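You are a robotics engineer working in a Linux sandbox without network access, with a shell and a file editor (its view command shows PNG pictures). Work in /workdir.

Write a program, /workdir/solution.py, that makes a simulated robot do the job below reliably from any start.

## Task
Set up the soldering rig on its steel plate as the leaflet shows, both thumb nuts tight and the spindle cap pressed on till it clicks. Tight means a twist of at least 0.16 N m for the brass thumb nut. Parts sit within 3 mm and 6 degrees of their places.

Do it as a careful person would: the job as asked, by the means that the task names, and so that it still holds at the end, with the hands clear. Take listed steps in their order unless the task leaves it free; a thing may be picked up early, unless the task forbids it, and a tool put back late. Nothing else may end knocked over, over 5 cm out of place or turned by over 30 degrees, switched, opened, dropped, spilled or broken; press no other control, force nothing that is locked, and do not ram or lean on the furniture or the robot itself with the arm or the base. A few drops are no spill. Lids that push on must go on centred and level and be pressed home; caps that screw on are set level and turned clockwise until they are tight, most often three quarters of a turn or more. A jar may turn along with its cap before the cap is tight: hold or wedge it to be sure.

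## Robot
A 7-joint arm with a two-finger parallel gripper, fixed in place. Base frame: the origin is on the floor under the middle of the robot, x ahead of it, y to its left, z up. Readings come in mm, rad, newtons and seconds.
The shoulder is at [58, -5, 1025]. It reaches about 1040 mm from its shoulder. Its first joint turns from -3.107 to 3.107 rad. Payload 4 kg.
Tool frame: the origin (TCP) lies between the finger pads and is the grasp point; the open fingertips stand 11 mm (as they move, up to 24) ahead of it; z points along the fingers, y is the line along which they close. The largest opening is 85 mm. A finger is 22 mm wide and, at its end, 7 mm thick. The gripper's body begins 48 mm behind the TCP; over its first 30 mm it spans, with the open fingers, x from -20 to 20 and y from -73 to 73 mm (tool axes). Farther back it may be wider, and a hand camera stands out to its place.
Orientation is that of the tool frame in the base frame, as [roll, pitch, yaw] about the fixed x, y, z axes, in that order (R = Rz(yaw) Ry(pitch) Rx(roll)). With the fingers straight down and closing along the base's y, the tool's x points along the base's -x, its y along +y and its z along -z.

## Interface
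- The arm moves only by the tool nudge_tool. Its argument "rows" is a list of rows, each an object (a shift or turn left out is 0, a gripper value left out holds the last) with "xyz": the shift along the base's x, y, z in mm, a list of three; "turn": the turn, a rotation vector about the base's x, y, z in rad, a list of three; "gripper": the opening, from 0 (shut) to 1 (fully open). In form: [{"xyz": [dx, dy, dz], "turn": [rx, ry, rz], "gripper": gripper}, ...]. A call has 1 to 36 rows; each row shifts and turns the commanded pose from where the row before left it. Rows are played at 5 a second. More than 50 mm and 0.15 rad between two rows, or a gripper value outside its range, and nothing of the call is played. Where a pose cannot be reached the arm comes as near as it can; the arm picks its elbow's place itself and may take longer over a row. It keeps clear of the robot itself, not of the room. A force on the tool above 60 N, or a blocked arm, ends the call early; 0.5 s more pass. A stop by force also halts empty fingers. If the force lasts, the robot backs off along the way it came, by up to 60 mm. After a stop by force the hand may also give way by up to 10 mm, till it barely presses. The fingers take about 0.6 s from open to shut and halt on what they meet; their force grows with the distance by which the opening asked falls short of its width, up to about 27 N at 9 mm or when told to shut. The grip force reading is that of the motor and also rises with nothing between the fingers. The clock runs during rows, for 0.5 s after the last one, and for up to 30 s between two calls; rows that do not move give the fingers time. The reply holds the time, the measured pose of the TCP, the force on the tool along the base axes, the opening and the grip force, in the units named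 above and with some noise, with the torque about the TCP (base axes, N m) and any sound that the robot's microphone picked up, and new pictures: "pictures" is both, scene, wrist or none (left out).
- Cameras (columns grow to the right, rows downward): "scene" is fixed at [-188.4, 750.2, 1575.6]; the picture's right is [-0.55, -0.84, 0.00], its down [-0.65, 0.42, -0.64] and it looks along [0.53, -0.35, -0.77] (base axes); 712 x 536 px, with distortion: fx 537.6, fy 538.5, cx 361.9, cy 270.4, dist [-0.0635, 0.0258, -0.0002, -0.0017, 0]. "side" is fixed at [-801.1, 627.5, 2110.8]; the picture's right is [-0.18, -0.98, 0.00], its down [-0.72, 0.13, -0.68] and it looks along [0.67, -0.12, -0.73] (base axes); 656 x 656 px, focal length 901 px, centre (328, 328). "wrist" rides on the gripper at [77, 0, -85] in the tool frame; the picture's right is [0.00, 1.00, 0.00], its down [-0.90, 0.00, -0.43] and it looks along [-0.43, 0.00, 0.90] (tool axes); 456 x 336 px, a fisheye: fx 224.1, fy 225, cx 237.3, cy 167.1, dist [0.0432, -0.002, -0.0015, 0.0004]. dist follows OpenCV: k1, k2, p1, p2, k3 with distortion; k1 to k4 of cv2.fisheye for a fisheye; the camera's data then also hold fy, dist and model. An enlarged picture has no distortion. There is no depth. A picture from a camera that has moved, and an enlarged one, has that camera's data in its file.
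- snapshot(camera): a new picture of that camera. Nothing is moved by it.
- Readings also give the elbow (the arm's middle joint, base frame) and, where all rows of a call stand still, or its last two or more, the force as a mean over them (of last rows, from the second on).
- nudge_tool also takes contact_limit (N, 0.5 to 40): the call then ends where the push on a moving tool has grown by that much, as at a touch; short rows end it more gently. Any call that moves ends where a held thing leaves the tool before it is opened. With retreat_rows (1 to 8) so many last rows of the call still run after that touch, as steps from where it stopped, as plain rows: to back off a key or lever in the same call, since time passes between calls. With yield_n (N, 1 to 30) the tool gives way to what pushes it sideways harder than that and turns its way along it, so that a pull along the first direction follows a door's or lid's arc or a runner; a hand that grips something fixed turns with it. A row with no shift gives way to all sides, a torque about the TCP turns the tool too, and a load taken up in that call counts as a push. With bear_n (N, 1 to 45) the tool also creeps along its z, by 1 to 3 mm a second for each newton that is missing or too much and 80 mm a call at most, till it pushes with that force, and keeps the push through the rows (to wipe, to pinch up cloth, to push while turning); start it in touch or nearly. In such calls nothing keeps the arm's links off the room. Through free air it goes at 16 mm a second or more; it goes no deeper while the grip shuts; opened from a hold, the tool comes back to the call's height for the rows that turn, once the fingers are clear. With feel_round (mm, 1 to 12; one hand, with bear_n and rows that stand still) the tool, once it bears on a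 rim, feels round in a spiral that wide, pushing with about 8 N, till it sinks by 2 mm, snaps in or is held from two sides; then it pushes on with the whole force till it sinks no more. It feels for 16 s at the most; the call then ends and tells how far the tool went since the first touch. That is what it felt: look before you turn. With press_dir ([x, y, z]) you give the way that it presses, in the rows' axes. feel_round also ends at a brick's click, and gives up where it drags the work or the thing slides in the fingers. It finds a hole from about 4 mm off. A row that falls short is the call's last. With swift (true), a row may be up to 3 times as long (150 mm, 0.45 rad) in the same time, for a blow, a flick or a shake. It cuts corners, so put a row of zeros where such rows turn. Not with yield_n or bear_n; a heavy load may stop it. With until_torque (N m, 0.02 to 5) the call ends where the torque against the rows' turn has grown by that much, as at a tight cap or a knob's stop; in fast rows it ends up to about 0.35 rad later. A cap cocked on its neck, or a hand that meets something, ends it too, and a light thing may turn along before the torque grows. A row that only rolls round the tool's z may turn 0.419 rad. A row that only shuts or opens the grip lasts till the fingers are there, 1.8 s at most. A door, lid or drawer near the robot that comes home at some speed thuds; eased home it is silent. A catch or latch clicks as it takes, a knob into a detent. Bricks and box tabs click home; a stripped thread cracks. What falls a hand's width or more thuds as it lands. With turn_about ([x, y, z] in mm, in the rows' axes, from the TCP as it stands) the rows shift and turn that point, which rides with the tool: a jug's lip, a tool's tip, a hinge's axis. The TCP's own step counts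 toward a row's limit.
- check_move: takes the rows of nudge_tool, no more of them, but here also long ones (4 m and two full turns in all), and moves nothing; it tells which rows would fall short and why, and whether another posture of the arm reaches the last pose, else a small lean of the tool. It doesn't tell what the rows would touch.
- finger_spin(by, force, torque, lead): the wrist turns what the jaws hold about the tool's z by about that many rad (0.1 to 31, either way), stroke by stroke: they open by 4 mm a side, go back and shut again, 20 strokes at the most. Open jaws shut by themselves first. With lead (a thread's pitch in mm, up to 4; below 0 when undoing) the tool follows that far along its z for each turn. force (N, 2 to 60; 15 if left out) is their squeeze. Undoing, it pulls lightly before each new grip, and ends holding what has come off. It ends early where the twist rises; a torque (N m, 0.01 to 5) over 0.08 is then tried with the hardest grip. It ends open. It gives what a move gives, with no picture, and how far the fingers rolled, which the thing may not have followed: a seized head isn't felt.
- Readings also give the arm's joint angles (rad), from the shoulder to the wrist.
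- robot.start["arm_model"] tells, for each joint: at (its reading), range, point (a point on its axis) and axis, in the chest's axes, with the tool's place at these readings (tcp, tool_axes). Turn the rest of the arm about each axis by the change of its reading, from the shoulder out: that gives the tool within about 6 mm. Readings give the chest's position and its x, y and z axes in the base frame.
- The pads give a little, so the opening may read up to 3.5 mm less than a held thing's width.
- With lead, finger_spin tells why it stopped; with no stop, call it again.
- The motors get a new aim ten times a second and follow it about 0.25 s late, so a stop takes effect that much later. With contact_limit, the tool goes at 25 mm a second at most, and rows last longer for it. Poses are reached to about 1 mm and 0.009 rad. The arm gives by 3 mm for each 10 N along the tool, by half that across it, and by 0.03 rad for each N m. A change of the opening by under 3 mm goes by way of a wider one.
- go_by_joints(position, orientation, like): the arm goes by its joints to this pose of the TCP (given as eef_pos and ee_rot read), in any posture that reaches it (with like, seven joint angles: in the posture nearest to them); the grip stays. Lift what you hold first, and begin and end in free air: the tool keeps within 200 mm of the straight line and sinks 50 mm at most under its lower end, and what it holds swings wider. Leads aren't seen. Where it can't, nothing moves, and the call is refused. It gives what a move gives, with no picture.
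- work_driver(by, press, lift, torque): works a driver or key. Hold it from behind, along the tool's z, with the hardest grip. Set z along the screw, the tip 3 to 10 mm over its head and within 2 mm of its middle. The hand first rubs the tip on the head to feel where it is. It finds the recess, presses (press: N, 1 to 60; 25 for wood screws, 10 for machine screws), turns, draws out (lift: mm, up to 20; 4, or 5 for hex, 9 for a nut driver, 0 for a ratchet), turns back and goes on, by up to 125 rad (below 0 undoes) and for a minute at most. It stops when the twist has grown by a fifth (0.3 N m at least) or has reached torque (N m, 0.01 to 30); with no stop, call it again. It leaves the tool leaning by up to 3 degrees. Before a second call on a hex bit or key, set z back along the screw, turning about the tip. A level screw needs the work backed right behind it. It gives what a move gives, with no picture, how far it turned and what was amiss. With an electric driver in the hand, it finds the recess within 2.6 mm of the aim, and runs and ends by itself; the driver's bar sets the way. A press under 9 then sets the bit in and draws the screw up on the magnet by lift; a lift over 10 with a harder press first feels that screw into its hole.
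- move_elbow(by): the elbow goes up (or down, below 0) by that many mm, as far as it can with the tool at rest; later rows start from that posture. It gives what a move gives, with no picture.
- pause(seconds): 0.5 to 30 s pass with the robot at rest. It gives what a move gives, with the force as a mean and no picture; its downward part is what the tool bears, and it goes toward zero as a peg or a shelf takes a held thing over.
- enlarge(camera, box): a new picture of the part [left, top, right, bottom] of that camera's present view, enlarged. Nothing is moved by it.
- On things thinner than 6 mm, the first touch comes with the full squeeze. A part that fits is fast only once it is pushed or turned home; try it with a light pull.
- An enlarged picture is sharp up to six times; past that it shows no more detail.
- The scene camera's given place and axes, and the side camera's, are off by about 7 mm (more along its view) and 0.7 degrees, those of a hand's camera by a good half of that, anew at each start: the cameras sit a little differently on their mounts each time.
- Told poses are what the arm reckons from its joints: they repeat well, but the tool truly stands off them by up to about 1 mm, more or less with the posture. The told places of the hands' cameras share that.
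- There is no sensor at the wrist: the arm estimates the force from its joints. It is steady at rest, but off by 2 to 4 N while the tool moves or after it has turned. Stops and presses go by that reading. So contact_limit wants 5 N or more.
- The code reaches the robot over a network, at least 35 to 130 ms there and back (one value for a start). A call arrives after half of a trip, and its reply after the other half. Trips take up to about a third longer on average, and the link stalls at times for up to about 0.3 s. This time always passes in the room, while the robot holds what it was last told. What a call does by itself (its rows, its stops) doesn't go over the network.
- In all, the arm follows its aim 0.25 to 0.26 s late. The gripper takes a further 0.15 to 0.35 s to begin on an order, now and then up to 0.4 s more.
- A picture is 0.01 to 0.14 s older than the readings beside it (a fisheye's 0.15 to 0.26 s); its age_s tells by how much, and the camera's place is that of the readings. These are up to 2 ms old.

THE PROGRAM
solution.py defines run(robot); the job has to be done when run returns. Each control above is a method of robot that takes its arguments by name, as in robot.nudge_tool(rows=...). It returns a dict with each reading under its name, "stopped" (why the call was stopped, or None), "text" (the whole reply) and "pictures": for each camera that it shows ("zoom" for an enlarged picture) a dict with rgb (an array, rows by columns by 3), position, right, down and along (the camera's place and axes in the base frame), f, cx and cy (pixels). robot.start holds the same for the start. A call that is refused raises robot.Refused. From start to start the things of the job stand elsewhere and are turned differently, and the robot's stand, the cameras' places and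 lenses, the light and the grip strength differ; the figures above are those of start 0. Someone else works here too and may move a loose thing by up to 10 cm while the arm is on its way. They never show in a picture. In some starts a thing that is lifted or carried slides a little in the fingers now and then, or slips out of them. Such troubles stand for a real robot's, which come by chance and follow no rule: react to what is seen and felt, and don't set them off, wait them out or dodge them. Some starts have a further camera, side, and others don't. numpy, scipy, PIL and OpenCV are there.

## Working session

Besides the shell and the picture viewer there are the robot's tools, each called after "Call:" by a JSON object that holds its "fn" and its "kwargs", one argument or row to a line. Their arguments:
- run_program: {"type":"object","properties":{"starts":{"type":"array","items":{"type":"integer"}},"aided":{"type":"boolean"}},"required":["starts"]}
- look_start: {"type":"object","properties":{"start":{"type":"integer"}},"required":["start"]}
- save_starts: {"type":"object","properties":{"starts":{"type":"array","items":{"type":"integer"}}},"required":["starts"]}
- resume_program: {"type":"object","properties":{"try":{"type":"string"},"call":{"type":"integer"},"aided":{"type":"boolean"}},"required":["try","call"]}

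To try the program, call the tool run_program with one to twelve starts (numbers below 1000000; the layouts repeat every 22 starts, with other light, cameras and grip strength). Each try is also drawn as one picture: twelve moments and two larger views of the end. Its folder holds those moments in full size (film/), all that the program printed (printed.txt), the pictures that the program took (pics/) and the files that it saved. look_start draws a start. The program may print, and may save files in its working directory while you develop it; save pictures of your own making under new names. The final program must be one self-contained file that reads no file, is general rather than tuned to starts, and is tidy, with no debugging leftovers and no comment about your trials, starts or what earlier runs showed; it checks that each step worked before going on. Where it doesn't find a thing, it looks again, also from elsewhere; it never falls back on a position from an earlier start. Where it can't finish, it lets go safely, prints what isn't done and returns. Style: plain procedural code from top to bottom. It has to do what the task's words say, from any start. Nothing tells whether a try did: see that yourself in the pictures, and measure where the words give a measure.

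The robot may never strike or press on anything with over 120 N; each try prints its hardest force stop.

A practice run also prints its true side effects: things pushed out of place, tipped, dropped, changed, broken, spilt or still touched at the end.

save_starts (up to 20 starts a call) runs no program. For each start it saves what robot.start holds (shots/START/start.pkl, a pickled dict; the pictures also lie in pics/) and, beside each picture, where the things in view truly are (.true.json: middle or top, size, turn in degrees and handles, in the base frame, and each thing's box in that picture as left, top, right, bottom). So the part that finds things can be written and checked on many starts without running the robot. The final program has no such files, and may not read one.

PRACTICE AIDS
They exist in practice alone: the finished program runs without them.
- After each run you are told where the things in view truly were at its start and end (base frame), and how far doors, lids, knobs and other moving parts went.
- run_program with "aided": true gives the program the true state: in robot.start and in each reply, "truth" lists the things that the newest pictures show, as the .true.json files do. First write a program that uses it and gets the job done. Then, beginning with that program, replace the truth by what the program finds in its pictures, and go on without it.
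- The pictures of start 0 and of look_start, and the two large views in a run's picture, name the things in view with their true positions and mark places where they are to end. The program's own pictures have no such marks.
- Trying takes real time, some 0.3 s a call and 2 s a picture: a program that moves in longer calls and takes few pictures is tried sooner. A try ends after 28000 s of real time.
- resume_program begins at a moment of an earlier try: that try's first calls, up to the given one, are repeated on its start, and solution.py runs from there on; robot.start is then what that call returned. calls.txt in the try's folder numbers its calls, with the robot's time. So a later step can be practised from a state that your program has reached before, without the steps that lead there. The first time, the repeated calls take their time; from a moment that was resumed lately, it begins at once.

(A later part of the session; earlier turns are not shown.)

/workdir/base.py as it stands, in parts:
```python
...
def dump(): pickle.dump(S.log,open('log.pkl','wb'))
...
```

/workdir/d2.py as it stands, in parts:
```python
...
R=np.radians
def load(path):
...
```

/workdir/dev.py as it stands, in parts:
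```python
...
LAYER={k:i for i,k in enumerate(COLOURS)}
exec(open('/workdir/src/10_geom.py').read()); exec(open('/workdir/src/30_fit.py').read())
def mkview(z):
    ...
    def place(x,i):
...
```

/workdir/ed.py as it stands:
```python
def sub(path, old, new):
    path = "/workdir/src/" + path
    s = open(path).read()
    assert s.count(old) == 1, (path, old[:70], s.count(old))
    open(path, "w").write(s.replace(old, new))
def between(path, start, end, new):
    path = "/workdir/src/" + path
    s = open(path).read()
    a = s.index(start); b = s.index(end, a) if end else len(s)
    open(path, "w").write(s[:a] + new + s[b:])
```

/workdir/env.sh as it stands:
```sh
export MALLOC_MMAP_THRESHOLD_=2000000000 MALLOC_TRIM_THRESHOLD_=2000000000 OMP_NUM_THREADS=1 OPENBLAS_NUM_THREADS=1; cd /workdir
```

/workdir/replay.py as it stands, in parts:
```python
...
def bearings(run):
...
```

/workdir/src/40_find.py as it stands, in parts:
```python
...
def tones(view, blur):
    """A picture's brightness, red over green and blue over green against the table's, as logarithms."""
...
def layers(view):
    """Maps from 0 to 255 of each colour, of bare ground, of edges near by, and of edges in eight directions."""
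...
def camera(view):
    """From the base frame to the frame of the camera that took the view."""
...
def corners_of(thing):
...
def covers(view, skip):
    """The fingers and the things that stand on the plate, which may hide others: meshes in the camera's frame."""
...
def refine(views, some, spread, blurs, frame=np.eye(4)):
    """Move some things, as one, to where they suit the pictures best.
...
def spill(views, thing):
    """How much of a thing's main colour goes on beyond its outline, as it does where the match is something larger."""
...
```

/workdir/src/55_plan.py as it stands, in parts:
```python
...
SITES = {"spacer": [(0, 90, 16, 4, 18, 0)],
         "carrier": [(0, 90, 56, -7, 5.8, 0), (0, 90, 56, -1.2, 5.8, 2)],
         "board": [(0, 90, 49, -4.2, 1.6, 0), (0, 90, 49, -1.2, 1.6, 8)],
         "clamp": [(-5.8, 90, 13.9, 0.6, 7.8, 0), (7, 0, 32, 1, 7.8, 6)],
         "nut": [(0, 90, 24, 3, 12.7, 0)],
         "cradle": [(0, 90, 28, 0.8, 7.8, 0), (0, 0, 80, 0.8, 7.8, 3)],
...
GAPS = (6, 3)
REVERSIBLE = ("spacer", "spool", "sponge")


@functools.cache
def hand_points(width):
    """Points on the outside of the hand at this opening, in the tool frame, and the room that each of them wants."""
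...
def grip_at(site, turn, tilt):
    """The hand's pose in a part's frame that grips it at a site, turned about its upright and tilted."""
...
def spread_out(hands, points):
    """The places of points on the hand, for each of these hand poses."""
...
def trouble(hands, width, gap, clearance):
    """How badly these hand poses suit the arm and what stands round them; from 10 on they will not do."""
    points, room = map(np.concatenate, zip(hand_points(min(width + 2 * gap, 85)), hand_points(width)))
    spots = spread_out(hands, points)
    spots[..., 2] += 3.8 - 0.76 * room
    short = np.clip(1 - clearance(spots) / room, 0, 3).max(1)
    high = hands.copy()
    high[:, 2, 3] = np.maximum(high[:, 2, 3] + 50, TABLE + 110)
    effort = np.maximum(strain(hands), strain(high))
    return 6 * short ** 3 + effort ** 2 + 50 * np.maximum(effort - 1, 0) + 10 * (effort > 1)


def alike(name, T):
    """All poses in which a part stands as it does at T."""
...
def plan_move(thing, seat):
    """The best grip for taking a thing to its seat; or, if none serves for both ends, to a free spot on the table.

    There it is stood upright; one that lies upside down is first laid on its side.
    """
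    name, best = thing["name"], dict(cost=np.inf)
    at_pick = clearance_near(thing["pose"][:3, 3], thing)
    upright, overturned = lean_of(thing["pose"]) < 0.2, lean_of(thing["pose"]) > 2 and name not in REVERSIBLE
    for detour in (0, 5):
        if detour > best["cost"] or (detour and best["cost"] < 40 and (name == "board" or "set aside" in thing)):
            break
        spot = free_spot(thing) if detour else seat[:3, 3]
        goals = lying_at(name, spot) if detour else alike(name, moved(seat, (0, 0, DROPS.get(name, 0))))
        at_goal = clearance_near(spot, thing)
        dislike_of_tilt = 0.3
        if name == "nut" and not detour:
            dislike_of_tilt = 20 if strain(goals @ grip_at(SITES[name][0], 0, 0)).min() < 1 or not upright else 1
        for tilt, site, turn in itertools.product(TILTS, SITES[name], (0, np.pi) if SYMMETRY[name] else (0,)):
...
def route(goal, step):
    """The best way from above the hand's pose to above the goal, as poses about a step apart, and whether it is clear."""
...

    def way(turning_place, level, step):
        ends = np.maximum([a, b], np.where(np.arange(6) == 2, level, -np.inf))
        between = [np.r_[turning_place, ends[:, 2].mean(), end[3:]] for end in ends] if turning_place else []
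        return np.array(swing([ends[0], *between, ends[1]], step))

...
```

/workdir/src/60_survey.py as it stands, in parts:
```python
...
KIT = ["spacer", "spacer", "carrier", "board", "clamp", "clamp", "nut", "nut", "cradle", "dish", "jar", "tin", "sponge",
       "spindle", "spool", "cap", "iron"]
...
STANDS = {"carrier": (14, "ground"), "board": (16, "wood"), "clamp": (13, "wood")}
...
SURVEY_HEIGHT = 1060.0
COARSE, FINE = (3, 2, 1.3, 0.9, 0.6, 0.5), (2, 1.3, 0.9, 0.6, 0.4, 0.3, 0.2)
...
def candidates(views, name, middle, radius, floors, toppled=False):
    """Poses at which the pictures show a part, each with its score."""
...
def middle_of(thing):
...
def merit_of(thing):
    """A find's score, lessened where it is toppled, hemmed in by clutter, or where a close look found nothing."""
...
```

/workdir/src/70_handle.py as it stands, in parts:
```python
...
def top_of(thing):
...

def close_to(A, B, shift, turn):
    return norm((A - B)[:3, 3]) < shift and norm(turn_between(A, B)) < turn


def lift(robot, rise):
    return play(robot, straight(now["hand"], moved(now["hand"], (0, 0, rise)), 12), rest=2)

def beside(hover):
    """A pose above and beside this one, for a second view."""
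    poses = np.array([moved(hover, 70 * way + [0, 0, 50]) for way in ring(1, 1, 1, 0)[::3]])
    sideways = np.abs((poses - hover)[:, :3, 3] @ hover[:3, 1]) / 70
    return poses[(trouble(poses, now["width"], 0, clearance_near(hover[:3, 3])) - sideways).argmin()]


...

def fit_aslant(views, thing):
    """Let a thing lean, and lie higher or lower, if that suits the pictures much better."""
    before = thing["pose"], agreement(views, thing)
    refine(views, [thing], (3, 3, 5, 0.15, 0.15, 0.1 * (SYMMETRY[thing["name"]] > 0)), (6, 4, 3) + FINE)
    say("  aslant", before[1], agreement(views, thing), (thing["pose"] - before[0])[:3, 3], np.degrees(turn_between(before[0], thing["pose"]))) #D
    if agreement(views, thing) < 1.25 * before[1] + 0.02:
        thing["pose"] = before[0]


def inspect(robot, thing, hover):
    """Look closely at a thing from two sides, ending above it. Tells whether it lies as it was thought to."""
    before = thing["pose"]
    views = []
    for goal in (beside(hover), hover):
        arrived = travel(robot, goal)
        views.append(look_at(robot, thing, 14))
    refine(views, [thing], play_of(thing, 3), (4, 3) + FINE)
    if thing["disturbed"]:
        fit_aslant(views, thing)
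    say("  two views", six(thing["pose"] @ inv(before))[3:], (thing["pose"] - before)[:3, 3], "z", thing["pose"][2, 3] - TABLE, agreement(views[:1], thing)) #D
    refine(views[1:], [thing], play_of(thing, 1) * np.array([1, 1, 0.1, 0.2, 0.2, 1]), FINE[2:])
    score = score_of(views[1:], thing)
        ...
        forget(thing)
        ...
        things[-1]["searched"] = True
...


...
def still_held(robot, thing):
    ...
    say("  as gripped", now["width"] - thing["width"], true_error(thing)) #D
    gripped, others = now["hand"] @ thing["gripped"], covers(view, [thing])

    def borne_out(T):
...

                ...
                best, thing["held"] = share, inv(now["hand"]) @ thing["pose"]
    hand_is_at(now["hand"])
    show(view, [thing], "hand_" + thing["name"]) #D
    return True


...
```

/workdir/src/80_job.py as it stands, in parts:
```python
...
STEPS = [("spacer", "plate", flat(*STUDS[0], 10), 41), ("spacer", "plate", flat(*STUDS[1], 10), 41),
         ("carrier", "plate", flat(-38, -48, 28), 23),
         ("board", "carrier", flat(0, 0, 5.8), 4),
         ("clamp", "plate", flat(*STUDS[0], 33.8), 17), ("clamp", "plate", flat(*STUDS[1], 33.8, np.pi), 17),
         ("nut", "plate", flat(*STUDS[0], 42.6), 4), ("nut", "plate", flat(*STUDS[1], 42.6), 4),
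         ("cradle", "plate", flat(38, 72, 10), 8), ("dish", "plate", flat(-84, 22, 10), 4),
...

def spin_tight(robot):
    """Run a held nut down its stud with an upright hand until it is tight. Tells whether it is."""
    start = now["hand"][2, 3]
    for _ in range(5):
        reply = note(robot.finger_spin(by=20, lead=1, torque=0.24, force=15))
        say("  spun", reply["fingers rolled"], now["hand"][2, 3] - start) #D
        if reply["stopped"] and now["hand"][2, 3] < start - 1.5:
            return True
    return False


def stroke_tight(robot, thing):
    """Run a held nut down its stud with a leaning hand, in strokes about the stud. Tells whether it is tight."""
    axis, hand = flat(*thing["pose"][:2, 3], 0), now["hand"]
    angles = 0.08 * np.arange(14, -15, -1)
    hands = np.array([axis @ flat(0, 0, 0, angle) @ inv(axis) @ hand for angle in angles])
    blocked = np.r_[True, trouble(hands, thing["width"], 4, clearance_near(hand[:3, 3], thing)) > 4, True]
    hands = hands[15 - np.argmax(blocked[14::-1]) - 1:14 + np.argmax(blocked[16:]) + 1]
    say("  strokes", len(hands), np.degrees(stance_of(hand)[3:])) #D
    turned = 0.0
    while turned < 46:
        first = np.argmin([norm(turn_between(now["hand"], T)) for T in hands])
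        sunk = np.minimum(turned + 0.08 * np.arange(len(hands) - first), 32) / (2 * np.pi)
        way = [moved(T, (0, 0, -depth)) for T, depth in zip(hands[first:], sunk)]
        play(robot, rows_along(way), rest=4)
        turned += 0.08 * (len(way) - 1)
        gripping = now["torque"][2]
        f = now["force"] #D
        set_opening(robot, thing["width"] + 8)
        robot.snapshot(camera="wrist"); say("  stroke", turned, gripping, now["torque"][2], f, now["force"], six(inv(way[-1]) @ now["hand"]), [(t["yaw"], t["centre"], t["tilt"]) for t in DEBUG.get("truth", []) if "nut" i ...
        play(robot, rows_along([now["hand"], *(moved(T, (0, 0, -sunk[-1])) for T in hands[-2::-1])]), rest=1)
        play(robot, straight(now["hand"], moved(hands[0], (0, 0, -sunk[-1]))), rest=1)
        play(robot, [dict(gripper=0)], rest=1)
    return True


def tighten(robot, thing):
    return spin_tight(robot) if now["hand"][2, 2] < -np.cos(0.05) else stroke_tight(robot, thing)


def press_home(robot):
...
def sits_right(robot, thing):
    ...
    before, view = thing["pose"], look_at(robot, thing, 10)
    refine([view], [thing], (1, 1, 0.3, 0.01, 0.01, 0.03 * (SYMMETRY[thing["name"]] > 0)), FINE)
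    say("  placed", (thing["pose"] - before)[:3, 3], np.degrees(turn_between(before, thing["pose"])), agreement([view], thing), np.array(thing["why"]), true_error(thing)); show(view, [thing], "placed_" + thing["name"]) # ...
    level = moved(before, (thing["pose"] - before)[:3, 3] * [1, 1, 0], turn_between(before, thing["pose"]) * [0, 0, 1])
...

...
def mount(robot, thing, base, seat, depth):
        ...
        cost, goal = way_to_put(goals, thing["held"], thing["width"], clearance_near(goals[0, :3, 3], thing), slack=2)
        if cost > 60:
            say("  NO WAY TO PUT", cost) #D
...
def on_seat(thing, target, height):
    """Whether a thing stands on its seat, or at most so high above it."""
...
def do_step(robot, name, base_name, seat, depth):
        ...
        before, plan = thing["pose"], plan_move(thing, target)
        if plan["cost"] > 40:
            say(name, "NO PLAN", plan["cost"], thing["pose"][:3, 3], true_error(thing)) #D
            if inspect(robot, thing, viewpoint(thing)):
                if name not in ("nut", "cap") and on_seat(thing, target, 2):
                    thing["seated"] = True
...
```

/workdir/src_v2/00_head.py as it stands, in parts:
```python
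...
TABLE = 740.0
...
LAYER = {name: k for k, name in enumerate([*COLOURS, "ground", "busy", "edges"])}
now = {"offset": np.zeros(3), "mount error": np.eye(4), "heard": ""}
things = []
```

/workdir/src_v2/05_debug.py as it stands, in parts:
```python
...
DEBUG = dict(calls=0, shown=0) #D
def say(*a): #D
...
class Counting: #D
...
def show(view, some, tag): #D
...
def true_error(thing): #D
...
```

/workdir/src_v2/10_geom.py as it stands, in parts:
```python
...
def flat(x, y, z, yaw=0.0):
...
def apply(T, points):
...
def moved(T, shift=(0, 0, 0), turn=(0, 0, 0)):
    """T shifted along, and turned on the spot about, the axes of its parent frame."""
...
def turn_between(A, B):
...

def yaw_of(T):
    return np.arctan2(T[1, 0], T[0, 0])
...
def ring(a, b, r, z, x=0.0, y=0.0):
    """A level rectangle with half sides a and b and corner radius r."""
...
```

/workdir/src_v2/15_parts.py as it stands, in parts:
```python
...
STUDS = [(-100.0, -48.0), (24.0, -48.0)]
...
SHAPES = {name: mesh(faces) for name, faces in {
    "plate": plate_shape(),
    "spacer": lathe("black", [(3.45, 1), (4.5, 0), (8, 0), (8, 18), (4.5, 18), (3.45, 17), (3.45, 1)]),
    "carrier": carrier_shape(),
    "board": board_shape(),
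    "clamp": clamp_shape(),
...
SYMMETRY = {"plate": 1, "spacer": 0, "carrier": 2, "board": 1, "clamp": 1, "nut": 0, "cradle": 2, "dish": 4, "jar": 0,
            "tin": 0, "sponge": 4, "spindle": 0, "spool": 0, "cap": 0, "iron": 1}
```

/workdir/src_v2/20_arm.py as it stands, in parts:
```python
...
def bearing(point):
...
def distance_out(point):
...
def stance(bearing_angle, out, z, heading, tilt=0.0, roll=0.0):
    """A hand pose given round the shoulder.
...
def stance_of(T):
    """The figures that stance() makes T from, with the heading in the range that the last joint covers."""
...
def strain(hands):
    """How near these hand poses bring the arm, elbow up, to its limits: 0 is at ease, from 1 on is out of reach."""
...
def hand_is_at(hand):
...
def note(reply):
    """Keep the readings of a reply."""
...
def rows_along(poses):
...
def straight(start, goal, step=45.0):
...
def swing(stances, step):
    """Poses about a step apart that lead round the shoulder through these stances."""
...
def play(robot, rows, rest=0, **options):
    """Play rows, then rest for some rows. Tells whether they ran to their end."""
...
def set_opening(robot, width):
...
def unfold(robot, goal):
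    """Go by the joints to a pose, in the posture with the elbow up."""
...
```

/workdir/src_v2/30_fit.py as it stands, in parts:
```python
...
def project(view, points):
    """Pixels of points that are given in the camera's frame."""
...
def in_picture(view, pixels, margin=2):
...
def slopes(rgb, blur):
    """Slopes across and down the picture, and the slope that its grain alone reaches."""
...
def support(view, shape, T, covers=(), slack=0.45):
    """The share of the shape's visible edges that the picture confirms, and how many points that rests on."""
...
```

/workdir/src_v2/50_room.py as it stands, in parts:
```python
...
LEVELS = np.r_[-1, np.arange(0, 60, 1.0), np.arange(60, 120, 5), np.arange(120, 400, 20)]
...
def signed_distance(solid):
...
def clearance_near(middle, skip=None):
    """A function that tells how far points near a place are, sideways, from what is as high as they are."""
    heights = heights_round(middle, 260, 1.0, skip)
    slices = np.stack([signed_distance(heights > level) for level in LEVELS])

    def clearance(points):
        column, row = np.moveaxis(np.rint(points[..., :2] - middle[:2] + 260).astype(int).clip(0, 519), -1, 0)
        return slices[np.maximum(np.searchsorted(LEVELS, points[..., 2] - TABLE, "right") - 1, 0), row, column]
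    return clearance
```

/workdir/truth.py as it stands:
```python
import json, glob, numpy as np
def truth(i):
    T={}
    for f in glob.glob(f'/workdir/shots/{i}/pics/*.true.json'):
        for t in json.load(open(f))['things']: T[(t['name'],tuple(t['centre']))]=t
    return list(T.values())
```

View /tmp/c.png

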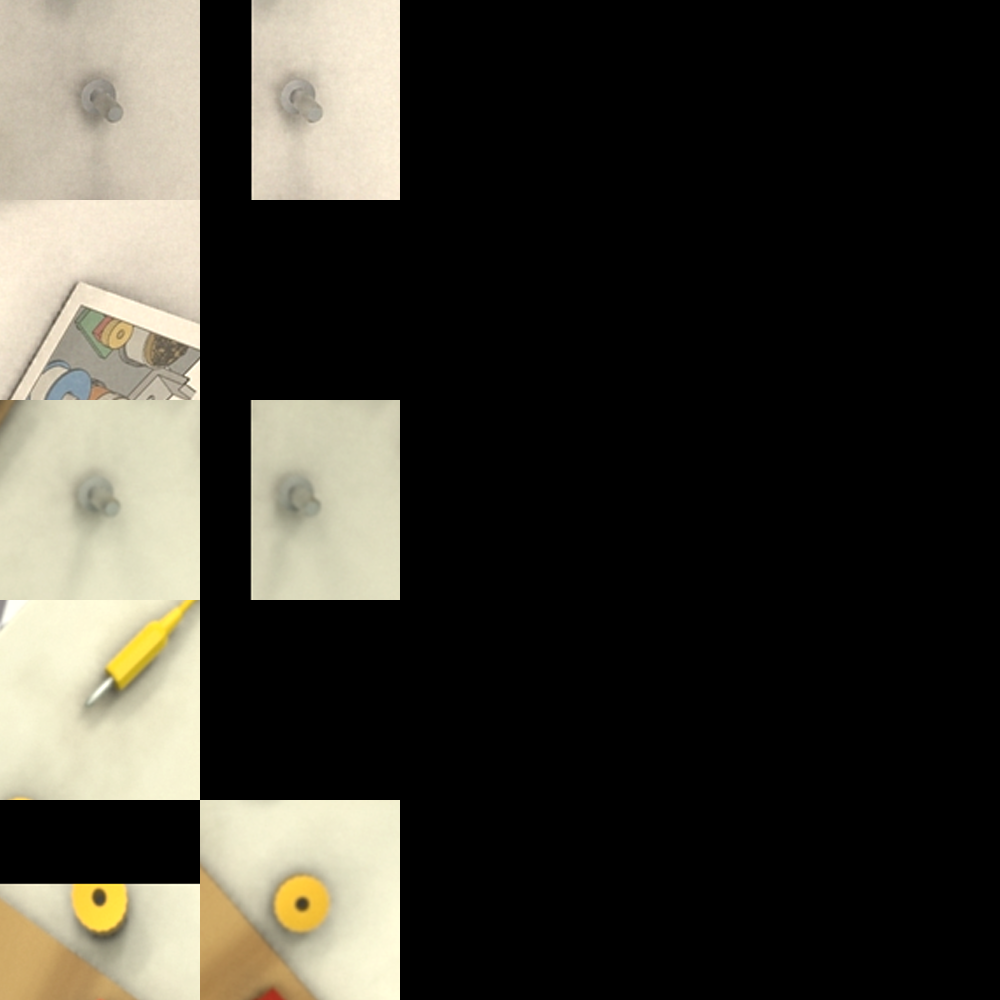

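```bash
. /workdir/env.sh; mkdir -p bench; cat > bench_collect.py <<'E'
from replay import *
d2.say=lambda *a:None
fm=d2.find_missing
class Done(Exception): pass
def fm2(views,middle,radius,least,names=KIT,any_way_up=True,hints=()):
    found=[]
    for name in dict.fromkeys(KIT):
        floors=[STANDS[name]] if name in STANDS else [(0,"ground"),(8,"wood")]
        found+=candidates(views,name,middle,radius,floors)
    pickle.dump((dict(now),list(things),found,[{k:v for k,v in s.items() if k not in('layers','slopes')} for s in views]),open(f'/workdir/bench/{RUN}.pkl','wb'))
    raise Done
d2.find_missing=fm2
for RUN in sys.argv[1:]:
    if os.path.exists(f'/workdir/bench/{RUN}.pkl'): continue
    t=time.time()
    try: bearings(int(RUN) if RUN.isdigit() else RUN)
    except Done: pass
    print(RUN,time.time()-t,flush=True)
E
ls runs | grep "^02[0-4]" | tr '\n' ' '; df -h /workdir | tail -1
nohup python bench_collect.py 024_start23 024_start56 024_start51 024_start24 022_start25 022_start26 022_start28 022_start33 021_start27 021_start29 021_start30 021_start31 $(seq 0 19) > /tmp/bench.log 2>&1 &
cat > d41.py <<'E'
from d2 import *
c,n,t=pickle.load(open('runs/024_start24/state_8.pkl','rb')); now.update(n); things[:]=t; now['room']=now['room'].astype(float)
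dish=[t for t in things if t['name']=='dish'][0]
seat=things[0]['pose']@STEPS[9][2]
cl=clearance_near(seat[:3,3],dish)
goals=alike('dish',seat)
for tilt in (0,5,10,15,20,25,30,35,40):
    out=[]
    for site in SITES['dish'][:1]:
        g=grip_at(site,0,R(tilt)); H=goals@g
        pts,room=map(np.concatenate,zip(hand_points(60.2),hand_points(54.2))); sp=spread_out(H,pts); sp[...,2]+=3.8-.76*room
        sh=np.clip(1-cl(sp)/room,0,3); k=sh.argmax(1)
        print(tilt,np.degrees([stance_of(h)[3] for h in H]).round(),trouble(H,54.2,3,cl),strain(H),[(tuple(pts[j].round()),) for j in k][int(strain(H).argmin())], sh.max(1))
E
python d41.py
```

```text
020_start0 021_start23 021_start25 021_start26 021_start27 021_start28 021_start29 021_start30 021_start31 022_start23 022_start24 022_start25 022_start26 022_start28 022_start33 023_start24 024_start23 024_start24 024_start51 024_start56 /dev/vda        252G  4.2G   77G   6% /
0 [-162.  -72. -342. -252.] [166.81 127.02 166.81 127.02] [2.89 2.89 2.89 2.89] ((np.float64(13.0), np.float64(-45.0), np.float64(1.0)),) [1.88 0.   1.88 0.  ]
5 [-162.  -72. -342. -252.] [123.54 140.56 205.85 114.37] [2.15 3.14 3.63 2.67] ((np.float64(-13.0), np.float64(-45.0), np.float64(1.0)),) [1.84 0.   1.84 0.  ]
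10 [-162.  -72. -342. -252.] [ 76.96 154.81 247.47 102.74] [1.42 3.4  4.36 2.47] ((np.float64(-13.0), np.float64(-45.0), np.float64(1.0)),) [1.72 0.   1.84 0.  ]
15 [-162.  -72. -342. -253.] [ 40.68 169.68 299.62  92.19] [0.7  3.68 5.07 2.29] ((np.float64(-13.0), np.float64(-45.0), np.float64(1.0)),) [1.88 0.   2.   0.  ]
20 [-162.  -72. -342. -253.] [ 37.39 184.95 329.95  82.83] [0.   3.96 5.77 2.14] ((np.float64(-13.0), np.float64(-45.0), np.float64(1.0)),) [1.84 0.   1.84 0.  ]
25 [-162.  -72. -342. -253.] [ 39.79 200.41 380.5   74.71] [0.   4.25 6.43 2.02] ((np.float64(-13.0), np.float64(-45.0), np.float64(1.0)),) [1.88 0.   2.   0.  ]
30 [-162.  -72. -342. -253.] [ 37.34 216.26 409.27  67.79] [0.   4.55 7.08 1.92] ((np.float64(-4.0), np.float64(-45.0), np.float64(1.0)),) [1.84 0.   1.84 0.  ]
35 [-162.  -72. -342. -253.] [ 57.24 232.4  447.83  62.13] [0.27 4.86 7.71 1.85] ((np.float64(-13.0), np.float64(-47.0), np.float64(-6.0)),) [2.12 0.   1.84 0.  ]
40 [-162.  -72. -342. -253.] [126.11 248.8  610.09  59.2 ] [0.55 5.17 8.31 1.82] ((np.float64(-13.0), np.float64(-50.0), np.float64(-8.0)),) [2.76 0.   3.   0.61]
```

```bash
. /workdir/env.sh; cat > d41.py <<'E'
from d2 import *
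c,n,t=pickle.load(open('runs/024_start24/state_8.pkl','rb')); now.update(n); things[:]=t; now['room']=now['room'].astype(float)
dish=[t for t in things if t['name']=='dish'][0]
seat=things[0]['pose']@STEPS[9][2]
cl=clearance_near(seat[:3,3],dish)
goals=alike('dish',seat)
for tips in (4.6,6,7,8,9):
  print(tips,[ (tilt,round(trouble(goals@grip_at((0,90,54.2,tips,12.5,0),0,R(tilt)),54.2,3,cl).min(),1)) for tilt in (15,20,25,30)])
E
python d41.py; awk -F'[][]' '$2>=470 && $2<=497' runs/024_start24/printed.txt | cut -c1-150 | grep -v "in hand"
```

```text
4.6 [(15, np.float64(40.7)), (20, np.float64(37.4)), (25, np.float64(39.8)), (30, np.float64(37.3))]
6 [(15, np.float64(31.4)), (20, np.float64(30.6)), (25, np.float64(30.5)), (30, np.float64(30.5))]
7 [(15, np.float64(31.4)), (20, np.float64(37.4)), (25, np.float64(37.3)), (30, np.float64(37.3))]
8 [(15, np.float64(11.4)), (20, np.float64(30.6)), (25, np.float64(37.3)), (30, np.float64(37.3))]
9 [(15, np.float64(22.6)), (20, np.float64(10.5)), (25, np.float64(30.5)), (30, np.float64(37.3))]
[470] dish cost 38.41 True gap 6 pick [-282.66   20.      0.  ] place [-162.26   20.      0.01]
[477]   two views [-0.    0.   -0.23] [0.43 0.24 0.08] z 0.08 0.24
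[477]   near view [0.38 0.38 0.07] 0.28 [0.73 0.27] TRUE d=[-0.7  0.5 -0.3] tilt=0/0
[479]   down [ 0.17 -0.72  0.18 -0.24 -0.12  0.09] [ 0.4 -0.4 -1. ]
[480]   gripped 54.0 54.2 [ 0.29 -0.78  0.23 -0.24 -0.12  0.09] [ 0.  -0.1 -0.7]
[483]   as gripped 0.0 TRUE d=[-1.6  0.8  0.1] tilt=0/0
[488]   as gripped 0.0 TRUE d=[-1.1  0.1  0.9] tilt=0/0
[489]   rig [0.37 0.74 0.86] [0.01 0.01 0.03] 0.59 TRUE d=[-1.2 -0.6 -1.1] tilt=0/0
[491]   aim [-0.21  0.55  5.92] [ 1.1  0.1 -1.3]
[492]   lowered [ 0.59 -0.45  0.02] [-1.2  0.2  2.2]
[495]   rig [ 0.45 -0.15  0.24] [ 0.02 -0.01  0.04] 0.62 TRUE d=[-1.7 -0.4 -1.3] tilt=0/0
[496]   placed [ 0.32 -0.33 -0.13] [-0.16  0.07 -0.11] 0.32 [0.77 0.29] TRUE d=[-1.1  0.1 -0.1] tilt=0/0
[496]   aslant 0.32 0.22 [0.49 0.27 0.95] [-3.63  0.74  0.66]
[496] STATE 9
[496] jar cost 0.37 True gap 6 pick [-180.24    5.      0.  ] place [-138.33    5.04    0.01]
```

```bash
. /workdir/env.sh; cat > /tmp/e2.py <<'E'
import sys; sys.path.insert(0,'/workdir')
from ed import *
sub("55_plan.py","50 * np.maximum(effort - 1, 0) + 10 * (effort > 1)","400 * np.maximum(effort - 1, 0) + 10 * (effort > 1)")
sub("55_plan.py",'what stands round them; from 10 on they will not do."""','what stands round them."""')
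sub("55_plan.py",'''REVERSIBLE = ("spacer", "spool", "sponge")
''','''REVERSIBLE = ("spacer", "spool", "sponge")
# Costs of a hand pose or a plan: up to the first it is easy, from the second on it will not do.
EASY, HOPELESS = 10, 60
''')
sub("55_plan.py",'''(detour and best["cost"] < 40 and''','''(detour and best["cost"] < HOPELESS and''')
between("55_plan.py","    def way(turning_place, level, step):", None, '''    def way(level, turning_place, lean, step):
        ends = np.maximum([a, b], np.where(np.arange(6) == 2, level, -np.inf))
        between = [np.r_[turning_place, ends[:, 2].mean(), end[3], lean * end[4:]] for end in ends] if turning_place else []
        return np.array(swing([ends[0], *between, ends[1]], step))

    least, best = np.inf, None
    places = [(), a[:2], b[:2], (a + b)[:2] / 2, (now["bearing"], 520), ((a[0] + b[0]) / 2, 520)]
    options = [(tuple(place), 1) for place in places] + [(place, 0) for place in places[4:] if abs(a[4]) + abs(b[4]) > 0.3]
    for rise, option in itertools.product((0, 15, 30, 45, 65, 90, 130, 180), options):
        if rise < least:
            hands = way(min(a[2], b[2]) + rise, *option, 15)
            spots = spread_out(hands, points)
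            column, row = np.moveaxis(((spots[..., :2] - middle[:2] + 750) / 3).round().astype(int).clip(0, 499), -1, 0)
            room = spots[..., 2] - TABLE - heights[row, column]
            cost = rise + len(hands) + 20 * (room < 12).sum() + 3000 * max(strain(hands).max() - 1, 0)
            if cost < least:
                least, best, clear = cost, (min(a[2], b[2]) + rise, *option), room.min() > 3
    now["route cost"] = least #D
    return way(*best, step), clear


def straighten(robot):
    """Bring the arm back into its usual posture, high over the middle of the work place."""
    home = stance(now["bearing"], 480, SURVEY_HEIGHT, -np.pi / 2)
    say("  UNFOLD", now["joints"]) #D
    for shift in ([0, 0, 1], [1, 1, 1]):
        play(robot, straight(now["hand"], moved(now["hand"], (home - now["hand"])[:3, 3] * shift)), rest=2)
    unfold(robot, home)


def travel(robot, goal):
    """Go up, over and down to a pose, by feel where the way is not clear. Tells whether the hand got there."""
    step = 30 if any("held" in thing for thing in things) else 45
    for _ in range(2):
        over, clear = route(goal, step)
        if now["route cost"] > 200 or not clear: say("  route cost", now["route cost"], clear) #D
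        care = {} if clear else dict(contact_limit=12)
        if over[0][2, 3] > now["hand"][2, 3] + 3 and not play(robot, straight(now["hand"], over[0], step)):
            return False
        if not play(robot, rows_along(over), **care):
            return False
        if close_to(now["hand"], over[-1], 15, 0.12):
            return play(robot, straight(now["hand"], goal, step), rest=2, **care) and close_to(now["hand"], goal, 6, 0.05)
        straighten(robot)
    return False


''')
sub("70_handle.py",'''def close_to(A, B, shift, turn):
    return norm((A - B)[:3, 3]) < shift and norm(turn_between(A, B)) < turn


''','')
sub("10_geom.py",'''def yaw_of(T):''','''def close_to(A, B, shift, turn):
    return norm((A - B)[:3, 3]) < shift and norm(turn_between(A, B)) < turn


def yaw_of(T):''')
between("70_handle.py","def beside(","def fit_aslant(",'''def easiest(poses, dislike):
    """The best of these poses for the empty hand, or None if none of them is easy."""
    costs = trouble(poses, now["width"], 0, clearance_near(poses[:, :3, 3].mean(0)))
    return poses[(costs + dislike).argmin()] if costs.min() < EASY else None


def beside(hover):
    """A pose above and beside this one, for a second view."""
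    poses = np.array([moved(hover, 70 * way + [0, 0, 50]) for way in ring(1, 1, 1, 0)[::3]])
    side = easiest(poses, -np.abs((poses - hover)[:, :3, 3] @ hover[:3, 1]) / 70)
    return moved(hover, (0, 0, 40)) if side is None else side


def viewpoint(thing):
    """A pose above a thing from which to look at it, or None."""
    spot = middle_of(thing)
    poses = np.array([stance(bearing(spot), distance_out(spot) - 130 * tilt, max(top_of(thing), TABLE + 50) + 45, heading, tilt)
                      for tilt, headings in ((0, np.arange(-12, 0) * np.pi / 6), (0.35, [-np.pi]), (0.7, [-np.pi]))
                      for heading in headings])
    return easiest(poses, poses[:, 2, 2] + 0.1 * np.array([norm(turn_between(now["hand"], T)) for T in poses]))


''')
sub("80_job.py",'''        if plan["cost"] > 40:
            say(name, "NO PLAN", plan["cost"], thing["pose"][:3, 3], true_error(thing)) #D
            if inspect(robot, thing, viewpoint(thing)):
                if name not in ("nut", "cap") and on_seat(thing, target, 2):''','''        if plan["cost"] > HOPELESS:
            say(name, "NO PLAN", plan["cost"], thing["pose"][:3, 3], true_error(thing)) #D
            hover = viewpoint(thing)
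            if hover is None or inspect(robot, thing, hover):
                if hover is not None and name not in ("nut", "cap") and on_seat(thing, target, 2):''')
sub("80_job.py","        if cost > 60:","        if cost > 1.4 * HOPELESS:")
sub("50_room.py",'''    slices = np.stack([signed_distance(heights > level) for level in LEVELS])
''','''    slices = np.empty((len(LEVELS), *heights.shape), np.int8)
    for k, level in enumerate(LEVELS):
        if k and not ((heights > LEVELS[k - 1]) & (heights <= level)).any():
            slices[k] = slices[k - 1]
        else:
            slices[k] = 5 * signed_distance(heights > level).clip(-25, 25)
''')
sub("50_room.py",'''"right") - 1, 0), row, column]''','''"right") - 1, 0), row, column] / 5''')
E
python /tmp/e2.py; ./build.sh; cat /tmp/bench.log
cat > x_exp.py <<'E'


def run(robot):
    robot = Counting(robot)
    DEBUG["calls"], n_, t_ = pickle.load(open("/workdir/runs/024_start24/state_5.pkl", "rb")); now.update(n_); things[:] = t_
    now["room"] = now["room"].astype(float); note(robot.start)
    axis = things[0]["pose"] @ flat(*STUDS[0], 0); axis = flat(*axis[:2, 3], 0)
    hand = now["hand"]
    def truth():
        r = robot.snapshot(camera="wrist")
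        return [(t["yaw"], t["foot_top_z"]) for t in r["truth"] if "nut" in t["name"] and norm(t["centre"] - hand[:3, 3]) < 50]
    def turned(a): return axis @ flat(0, 0, 0, a) @ inv(axis) @ hand
    print(truth(), now["width"])
    def stroke(a, b, step, torque):
        play(robot, rows_along([now["hand"], *(turned(x) for x in np.linspace(np.clip(-yaw_of(hand @ inv(now["hand"])), -2, 0), a, 16))]), rest=1)
        play(robot, [dict(gripper=0)], rest=1)
        t0 = now["torque"][2]
        play(robot, rows_along([turned(x) for x in np.arange(a, b, np.sign(b - a) * step)]), **(dict(until_torque=torque) if torque else {}))
        print("stroke", a, b, step, torque, "went", round(yaw_of(now["hand"] @ inv(turned(a))), 2), t0, now["torque"][2], str(now["stopped"])[:60])
        set_opening(robot, 32)
        print("    ", truth(), now["torque"][2])
    set_opening(robot, 32)
    for torque in (0.16, 0.2, 0.25, 0.3):
        stroke(-0.2, -1.2, 0.05, torque)
    stroke(-1.4, -0.1, 0.08, 0)
    stroke(-1.4, -0.1, 0.08, 0)
    stroke(-1.4, -0.1, 0.08, 0)
    for torque in (0.16, 0.16, 0.2, 0.2, 0.2, 0.25):
        stroke(-0.1, -1.4, 0.08, torque)
E
./build.sh x_exp.py; grep -n "STATE 5" runs/024_start24/printed.txt; sed -n 384,392p runs/024_start24/calls.txt
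```

```text
1721 solution.py
1750 solution.py
117:[180] STATE 5
384 772.2 s nudge_tool
385 773.9 s nudge_tool
386 774.0 s snapshot
387 778.6 s nudge_tool
388 779.6 s nudge_tool
389 781.0 s nudge_tool
390 782.4 s nudge_tool
391 784.0 s nudge_tool
392 784.1 s enlarge
```

Call:
{"fn": "resume_program", "kwargs": {
  "try": "024_start24",
  "call": 388,
  "aided": true
}}

```text
start 24: the program ran to its end; ended at 913 s after 67 calls; force stops 0; side effects: none; picture: runs/025_start24/film.png
truly, at the start (base frame, mm): steel base plate middle [583.0, 466.0, 765.0], turned -120.0 degrees; green carrier plate middle [408.0, 380.0, 758.0], turned -45.0 degrees; blue repair board middle [355.0, 645.0, 758.0], turned -45.0 degrees; black spacer middle [372.0, 330.0, 749.0], turned -103.0 degrees; red toe clamp middle [283.0, 629.0, 757.0], turned -45.0 degrees; black spacer middle [427.0, 525.0, 749.0], turned 63.0 degrees; red toe clamp middle [334.0, 578.0, 757.0], turned -45.0 degrees; reel spindle middle [150.0, 583.0, 767.0], turned 39.0 degrees; blue solder spool middle [541.0, 213.0, 754.0], turned -30.0 degrees; square steel dish middle [435.0, 690.0, 746.0], turned -40.0 degrees; yellow tip sponge middle [468.0, 762.0, 749.0], turned 52.0 degrees; brass wool tin middle [843.0, 307.0, 755.0], turned 148.0 degrees; shut flux jar middle [723.0, 241.0, 760.0], turned 158.0 degrees; grey iron cradle middle [765.0, 404.0, 757.0], turned 144.0 degrees; cordless iron middle [669.0, 301.0, 749.0], turned -148.0 degrees; brass thumb nut middle [211.0, 694.0, 746.0], turned 33.0 degrees
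truly, at the end (base frame, mm): steel base plate middle [582.0, 467.0, 765.0], turned -120.0 degrees; green carrier plate middle [559.0, 524.0, 773.0], turned 60.0 degrees; blue repair board middle [559.0, 524.0, 777.0], turned -120.0 degrees; black spacer middle [529.0, 470.0, 760.0], turned 23.0 degrees; red toe clamp middle [587.0, 571.0, 779.0], turned 60.0 degrees; black spacer middle [591.0, 577.0, 760.0], turned -43.0 degrees; red toe clamp middle [532.0, 476.0, 779.0], turned -120.0 degrees; reel spindle middle [150.0, 583.0, 767.0], turned 39.0 degrees; blue solder spool middle [541.0, 213.0, 754.0], turned -30.0 degrees; square steel dish middle [435.0, 690.0, 746.0], turned -40.0 degrees; yellow tip sponge middle [468.0, 762.0, 749.0], turned 52.0 degrees; brass wool tin middle [843.0, 307.0, 755.0], turned 148.0 degrees; shut flux jar middle [723.0, 241.0, 760.0], turned 158.0 degrees; grey iron cradle middle [765.0, 404.0, 757.0], turned 144.0 degrees; cordless iron middle [669.0, 301.0, 749.0], turned -148.0 degrees; brass thumb nut middle [591.0, 577.0, 789.0], turned -87.0 degrees
0.3 went -0.95 0.01 -0.11 None
     [(-93.0, [783.0, 796.0])] -0.16
stroke -1.4 -0.1 0.08 0 went 1.28 0.02 -0.06 None
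     [(-92.0, [783.0, 796.0])] -0.08
stroke -1.4 -0.1 0.08 0 went 1.28 -0.12 -0.1 None
     [(-91.0, [783.0, 796.0])] -0.05
stroke -1.4 -0.1 0.08 0 went 1.28 -0.2 -0.09 None
     [(-64.0, [783.0, 796.0])] 0.01
[220]    + nudge_tool ['stopped in row 3: the torque grew by the amount asked; the commanded pose is now the measured one']
[220]    > nudge_tool stopped in row 3: the torque grew by the amount asked; the commanded p
stroke -0.1 -1.4 0.08 0.16 went -0.16 -0.1 0.08 stopped in row 3: the torque grew by the amount asked; the c
     [(-68.0, [783.0, 796.0])] 0.15
[225]    + nudge_tool ['stopped in row 6: the torque grew by the amount asked; the commanded pose is now the measured one']
[225]    > nudge_tool stopped in row 6: the torque grew by the amount asked; the commanded p
stroke -0.1 -1.4 0.08 0.16 went -0.43 -0.02 -0.04 stopped in row 6: the torque grew by the amount asked; the c
     [(-81.0, [783.0, 796.0])] 0.03
[230]    + nudge_tool ['stopped in row 2: the torque grew by the amount asked; the commanded pose is now the measured one']
[230]    > nudge_tool stopped in row 2: the torque grew by the amount asked; the commanded p
stroke -0.1 -1.4 0.08 0.2 went -0.04 0.06 -0.1 stopped in row 2: the torque grew by the amount asked; the c
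     [(-82.0, [783.0, 796.0])] 0.1
[235]    + nudge_tool ['stopped in row 9: the torque grew by the amount asked; the commanded pose is now the measured one']
[235]    > nudge_tool stopped in row 9: the torque grew by the amount asked; the commanded p
stroke -0.1 -1.4 0.08 0.2 went -0.62 0.09 -0.06 stopped in row 9: the torque grew by the amount asked; the c
     [(-86.0, [783.0, 796.0])] -0.07
[240]    + nudge_tool ['stopped in row 8: the torque grew by the amount asked; the commanded pose is now the measured one']
[240]    > nudge_tool stopped in row 8: the torque grew by the amount asked; the commanded p
stroke -0.1 -1.4 0.08 0.2 went -0.51 -0.02 0.06 stopped in row 8: the torque grew by the amount asked; the c
     [(-86.0, [783.0, 796.0])] 0.0
[245]    + nudge_tool ['stopped in row 9: the torque grew by the amount asked; the commanded pose is now the measured one']
[245]    > nudge_tool stopped in row 9: the torque grew by the amount asked; the commanded p
stroke -0.1 -1.4 0.08 0.25 went -0.55 0.12 0.05 stopped in row 9: the torque grew by the amount asked; the c
     [(-87.0, [783.0, 796.0])] 0.02
```

```bash
. /workdir/env.sh; grep -v "   [+>] " runs/025_start24/printed.txt | head -12 | cut -c1-120; cat /tmp/bench.log | wc -l; grep -h "spun" runs/024_start*/printed.txt runs/022_start*/printed.txt | head -30 | tr '\n' ';'; cat runs/019*/printed.txt 2>/dev/null | head -30 | cut -c1-260
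```

```text
[(-91.0, [783.0, 796.0])] 31.6
stroke -0.2 -1.2 0.05 0.16 went -0.0 -0.04 -0.08 stopped in row 2: the torque grew by the amount asked; the c
     [(-91.0, [783.0, 796.0])] -0.05
stroke -0.2 -1.2 0.05 0.2 went -0.03 -0.03 -0.07 stopped in row 2: the torque grew by the amount asked; the c
     [(-91.0, [783.0, 796.0])] 0.01
stroke -0.2 -1.2 0.05 0.25 went -0.94 0.14 -0.14 None
     [(-92.0, [783.0, 796.0])] -0.08
stroke -0.2 -1.2 0.05 0.3 went -0.95 0.01 -0.11 None
     [(-93.0, [783.0, 796.0])] -0.16
stroke -1.4 -0.1 0.08 0 went 1.28 0.02 -0.06 None
     [(-92.0, [783.0, 796.0])] -0.08
stroke -1.4 -0.1 0.08 0 went 1.28 -0.12 -0.1 None
13
[207]   spun 17.63 -2.7;[208]   spun 15.71 -4.5;[209]   spun 5.08 -5.0;[236]   spun 17.8 -2.1;[237]   spun 15.71 -3.8;[238]   spun 4.38 -3.9;[416]   spun 15.88 -3.1;[417]   spun 15.71 -4.4;[418]   spun 6.3 -5.9;[207]   spun 17.1 -2.4;[208]   spun 15.71 -4.8;[209]   spun 5.2 -5.6;[258]   spun 17.45 -3.6;[259]   spun 15.71 -6.0;[260]   spun 5.2 -6.7;[208]   spun 14.31 -1.1;[209]   spun 15.71 -3.0;[210]   spun 8.24 -3.7;[272]   spun 17.1 -1.4;[273]   spun 15.71 -3.6;[274]   spun 5.53 -3.7;[205]   spun 17.45 -1.6;[206]   spun 15.71 -3.2;[207]   spun 4.71 -3.5;[234]   spun 17.8 -0.5;[235]   spun 15.71 -1.3;[236]   spun 4.71 -1.8;[265]   spun 17.28 -3.6;[266]   spun 15.53 -6.0;[267]   spun 5.17 -6.2;start [(18.0, [305.0, 489.0, 789.0], [783.0, 796.0])] hand yaw 4.5 w 30.8 tz 0.2
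[{'name': 'brass thumb nut', 'centre': [305.0, 489.0, 789.0], 'size': [24.0, 23.0, 13.0], 'yaw': 18.0, 'tilt': 0, 'foot_top_z': [783.0, 796.0]}] ['stopped', 'text', 'taken', 'truth', 'pictures']
[202]    > finger_spin the twist at the wrist rose to the torque asked for []
0.16 ['clock: 524.9', 'fingers rolled: 0.017', 'strokes: 2', 'stopped: the twist at the wrist rose to the torque asked for']
    [(18.0, [305.0, 489.0, 789.0], [783.0, 796.0])] hand yaw 3.4 w 36.0 tz 0.16
[204]    > finger_spin the twist at the wrist rose to the torque asked for []
0.22 ['clock: 538.2', 'fingers rolled: 0.384', 'strokes: 2', 'stopped: the twist at the wrist rose to the torque asked for']
    [(15.0, [305.0, 489.0, 789.0], [783.0, 796.0])] hand yaw -21.4 w 36.0 tz 0.19
[206]    > finger_spin the twist at the wrist rose to the torque asked for []
0.22 ['clock: 549.6', 'fingers rolled: 0.035', 'strokes: 2', 'stopped: the twist at the wrist rose to the torque asked for']
    [(14.0, [305.0, 489.0, 789.0], [783.0, 796.0])] hand yaw -23.7 w 35.2 tz 0.12
[208]    > finger_spin the twist at the wrist rose to the torque asked for []
0.3 ['clock: 584.2', 'fingers rolled: 2.409', 'strokes: 5', 'stopped: the twist at the wrist rose to the torque asked for']
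    [(12.0, [305.0, 489.0, 789.0], [783.0, 796.0])] hand yaw 10.2 w 35.2 tz 0.16
[210]    > finger_spin the twist at the wrist rose to the torque asked for []
0.3 ['clock: 610.1', 'fingers rolled: 1.85', 'strokes: 4', 'stopped: the twist at the wrist rose to the torque asked for']
    [(10.0, [305.0, 489.0, 789.0], [783.0, 796.0])] hand yaw -64.1 w 35.2 tz 0.2
0.4 ['clock: 630.4', 'fingers rolled: 3.002', 'strokes: 2']
    [(9.0, [305.0, 489.0, 789.0], [783.0, 796.0])] hand yaw -115.7 w 34.8 tz 0.07
[214]    > finger_spin it turns too hard, or the strokes slip, at about 0.38 N m []
0.5 ['clock: 656.4', 'fingers rolled: 1.309', 'strokes: 3', 'stopped: it turns too hard, or the strokes slip, at about 0.38 N m']
    [(8.0, [305.0, 489.0, 789.0], [783.0, 796.0])] hand yaw -112.6 w 36.9 tz 0.06
0.7 ['clock: 680.8', 'fingers rolled: 3.002', 'strokes: 3']
    [(7.0, [305.0, 489.0, 789.0], [783.0, 796.0])] hand yaw -105.0 w 36.4 tz 0.22
1.0 ['clock: 704.4', 'fingers rolled: 3.002', 'strokes: 3']
    [(6.0, [305.0, 489.0, 789.0], [783.0, 796.0])] hand yaw -97.1 w 35.2 tz 0.15
['stopped', 'text', 'clock', 'eef_pos', 'ee_rot', 'ft_force', 'mean force', 'ft_torque', 'width', 'gripper_force', 'joint angles', 'elbow', 'chest position', 'chest axes', 'fingers rolled', 'strokes', 'truth', 'pictures']
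```

```bash
. /workdir/env.sh; cat > /tmp/e3.py <<'E'
import sys; sys.path.insert(0,'/workdir')
from ed import *
between("80_job.py","def spin_tight(","def tighten(",'''def spin_tight(robot):
    """Run a held nut down its stud with an upright hand, and try it again a little harder. Tells whether it is tight."""
    start = now["hand"][2, 3] #D
    for _ in range(5):
        reply = note(robot.finger_spin(by=20, lead=1, torque=0.24, force=15))
        say("  spun", reply["fingers rolled"], now["hand"][2, 3] - start) #D
        if reply["stopped"]:
            reply = note(robot.finger_spin(by=4, torque=0.29, force=15))
            say("  spun again", reply["fingers rolled"], reply["stopped"]) #D
            return True
    return False


def stroke_tight(robot, thing):
    """Run a held nut down its stud with a leaning hand, in strokes about the stud, until the fingers slip on it.

    Tells whether it is tight, as shown by the twist that lets go whenever the fingers open.
    """
    axis, hand = flat(*thing["pose"][:2, 3], 0), now["hand"]
    hands = np.array([axis @ flat(0, 0, 0, 0.08 * k) @ inv(axis) @ hand for k in range(14, -15, -1)])
    blocked = np.r_[True, trouble(hands, thing["width"], 4, clearance_near(hand[:3, 3], thing)) > 4, True]
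    hands = hands[min(14 - np.argmax(blocked[14::-1]), 12):max(15 + np.argmax(blocked[16:]), 17)]
    say("  strokes", len(hands), np.degrees(stance_of(hand)[3:])) #D
    turned, twists = 0.0, []
    while turned < 70:
        first = np.argmin([norm(turn_between(now["hand"], T)) for T in hands])
        sunk = np.minimum(turned + 0.08 * np.arange(len(hands) - first), 32) / (2 * np.pi)
        play(robot, rows_along([moved(T, (0, 0, -depth)) for T, depth in zip(hands[first:], sunk)]), rest=4)
        turned += 0.08 * (len(sunk) - 1)
        twist = now["torque"][2]
        set_opening(robot, thing["width"] + 8)
        twists.append(twist - now["torque"][2])
        say("  stroke", turned, twists[-1]) #D
        if turned > 46 and np.mean(twists[-5:]) > 0.035:
            return True
        play(robot, rows_along([now["hand"], *(moved(T, (0, 0, -sunk[-1])) for T in hands[-2::-1])]), rest=1)
        play(robot, straight(now["hand"], moved(hands[0], (0, 0, -sunk[-1]))), rest=1)
        play(robot, [dict(gripper=0)], rest=1)
    return False


''')
between("70_handle.py","    gripped, others = now[","    hand_is_at(now[\"hand\"])\n    show(",'''    thing["pose"] = gripped = now["hand"] @ thing["gripped"]
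    share = fit_up_or_down(view, thing, -np.arange(1.5, 9), (0.5, 0.1, 0.25, 0.005, 0.02, 0.005), now["hand"])
    if share < 0.62:
        straight_pose, thing["pose"] = thing["pose"], gripped
        refine([view], [thing], (5, 0.1, 5, 0.005, 0.3, 0.005), (6, 4, 3) + FINE, now["hand"])
        say("  turned" + " SLID" * int(borne_out(view, thing) > share + 0.2), borne_out(view, thing), true_error(thing)) #D
        if borne_out(view, thing) < share + 0.2:
            thing["pose"] = straight_pose
    thing["held"] = inv(now["hand"]) @ thing["pose"]
    say("  in hand", (thing["held"] - thing["gripped"])[:3, 3], np.degrees(turn_between(thing["gripped"], thing["held"]))[1], share, true_error(thing)) #D
''')
sub("70_handle.py",'''    hand_is_at(now["hand"])
    show(''','''    show(''')
sub("70_handle.py","def inspect(",'''def borne_out(view, thing, T=None):
    """The share of a thing's edges that a picture confirms, at its pose or another."""
    T = thing["pose"] if T is None else T
    return support(view, SHAPES[thing["name"]], camera(view) @ T, covers(view, [thing]))[0]


def fit_up_or_down(view, thing, rises, spread, frame=np.eye(4)):
    """Fit a thing near its pose or, if that is plainly better, at one of these heights above. Gives the edges' share."""
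    other = max((moved(thing["pose"], (0, 0, rise)) for rise in rises), key=lambda T: borne_out(view, thing, T))
    trials = []
    for start, doubt in ((thing["pose"], 0), (other, 0.05)):
        thing["pose"] = start
        refine([view], [thing], spread, FINE[2:], frame)
        trials.append((borne_out(view, thing) - doubt, thing["pose"]))
    say("  up or down" + " SLID" * int(trials[1][0] > trials[0][0]), trials[0][0], trials[1][0], (trials[1][1] - trials[0][1])[:3, 3]) #D
    share, thing["pose"] = max(trials, key=lambda trial: trial[0])
    return share


def inspect(''')
sub("80_job.py",'''    refine([view], [thing], (1, 1, 0.3, 0.01, 0.01, 0.03 * (SYMMETRY[thing["name"]] > 0)), FINE)
''','''    fit_up_or_down(view, thing, np.arange(4, 13, 1.5), (1, 1, 0.3, 0.01, 0.01, 0.03 * (SYMMETRY[thing["name"]] > 0)))
''')
E
python /tmp/e3.py; ./build.sh; cat /tmp/bench.log | wc -l
cat > bench_feat.py <<'E'
from d2 import *
res = pickle.load(open('/workdir/calib.pkl', 'rb'))
def foreign(view):
    light, red, blue = tones(view, 1.2)
    table = np.hypot(red, blue) < 0.13
    wood = (np.hypot(red - 0.2, blue + 0.3) < 0.17) | (np.hypot(red - 0.1, blue + 0.15) < 0.1)
    return ~((table | wood) & (light > -0.85)), light
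def feats(views, thing):
    sums=np.zeros((5,2))
    for view in views:
        corners = apply(camera(view), corners_of(thing))
        hull = cv2.convexHull(project(view, corners).astype(np.float32))[:, 0]
        if in_picture(view, hull,0).any() and corners[:,2].min()>50:
            if 'foreign' not in view: view['foreign']=foreign(view)[0]
            inside = cv2.fillConvexPoly(np.zeros(view["rgb"].shape[:2], np.uint8), hull.round().astype(np.int32), 1)
            away = signed_distance(inside) * corners[:, 2].mean() / view["f"]
            L=layers(view)
            for k,(zone,img) in enumerate((((away>2.5)&(away<8),view['foreign']),((away>2.5)&(away<16),view['foreign']),((away>5)&(away<12),L[...,LAYER['busy']]/255),((away>3)&(away<12),L[...,LAYER['ground']]/255),(away<0,view['foreign']))):
                sums[k]+=img[zone].sum(),zone.sum()
    return sums[:,0]/(sums[:,1]+1)
rows=[]
for f in sorted(glob.glob('bench/*.pkl')):
    run=os.path.basename(f)[:-4]
    if os.path.exists(f'bench/{run}.feat'): continue
    n,t,found,S=pickle.load(open(f,'rb')); now.clear(); now.update(n); things[:]=t
    for v in S: v['slopes']=slopes(v['rgb'],1.0)
    lay=int(run.split('start')[-1])%22; P=res[lay][1]; rows=[]
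    for g in found:
        if g['score']<0.03: continue
        d=min([norm((g['pose']-T)[:3,3]) for nm,T in P if nm==g['name']]+[999])
        rows.append(dict(run=run,name=g['name'],p=g['pose'][:3,3],d=d,score=g['score'],why=g['why'],merit=merit_of(g),f=feats(S,g),spill=spill(S,g)))
    pickle.dump(rows,open(f'bench/{run}.feat','wb'))
E
timeout 550 python bench_feat.py; ls bench/*.feat | wc -l
```

```text
1738 solution.py
14
14
```

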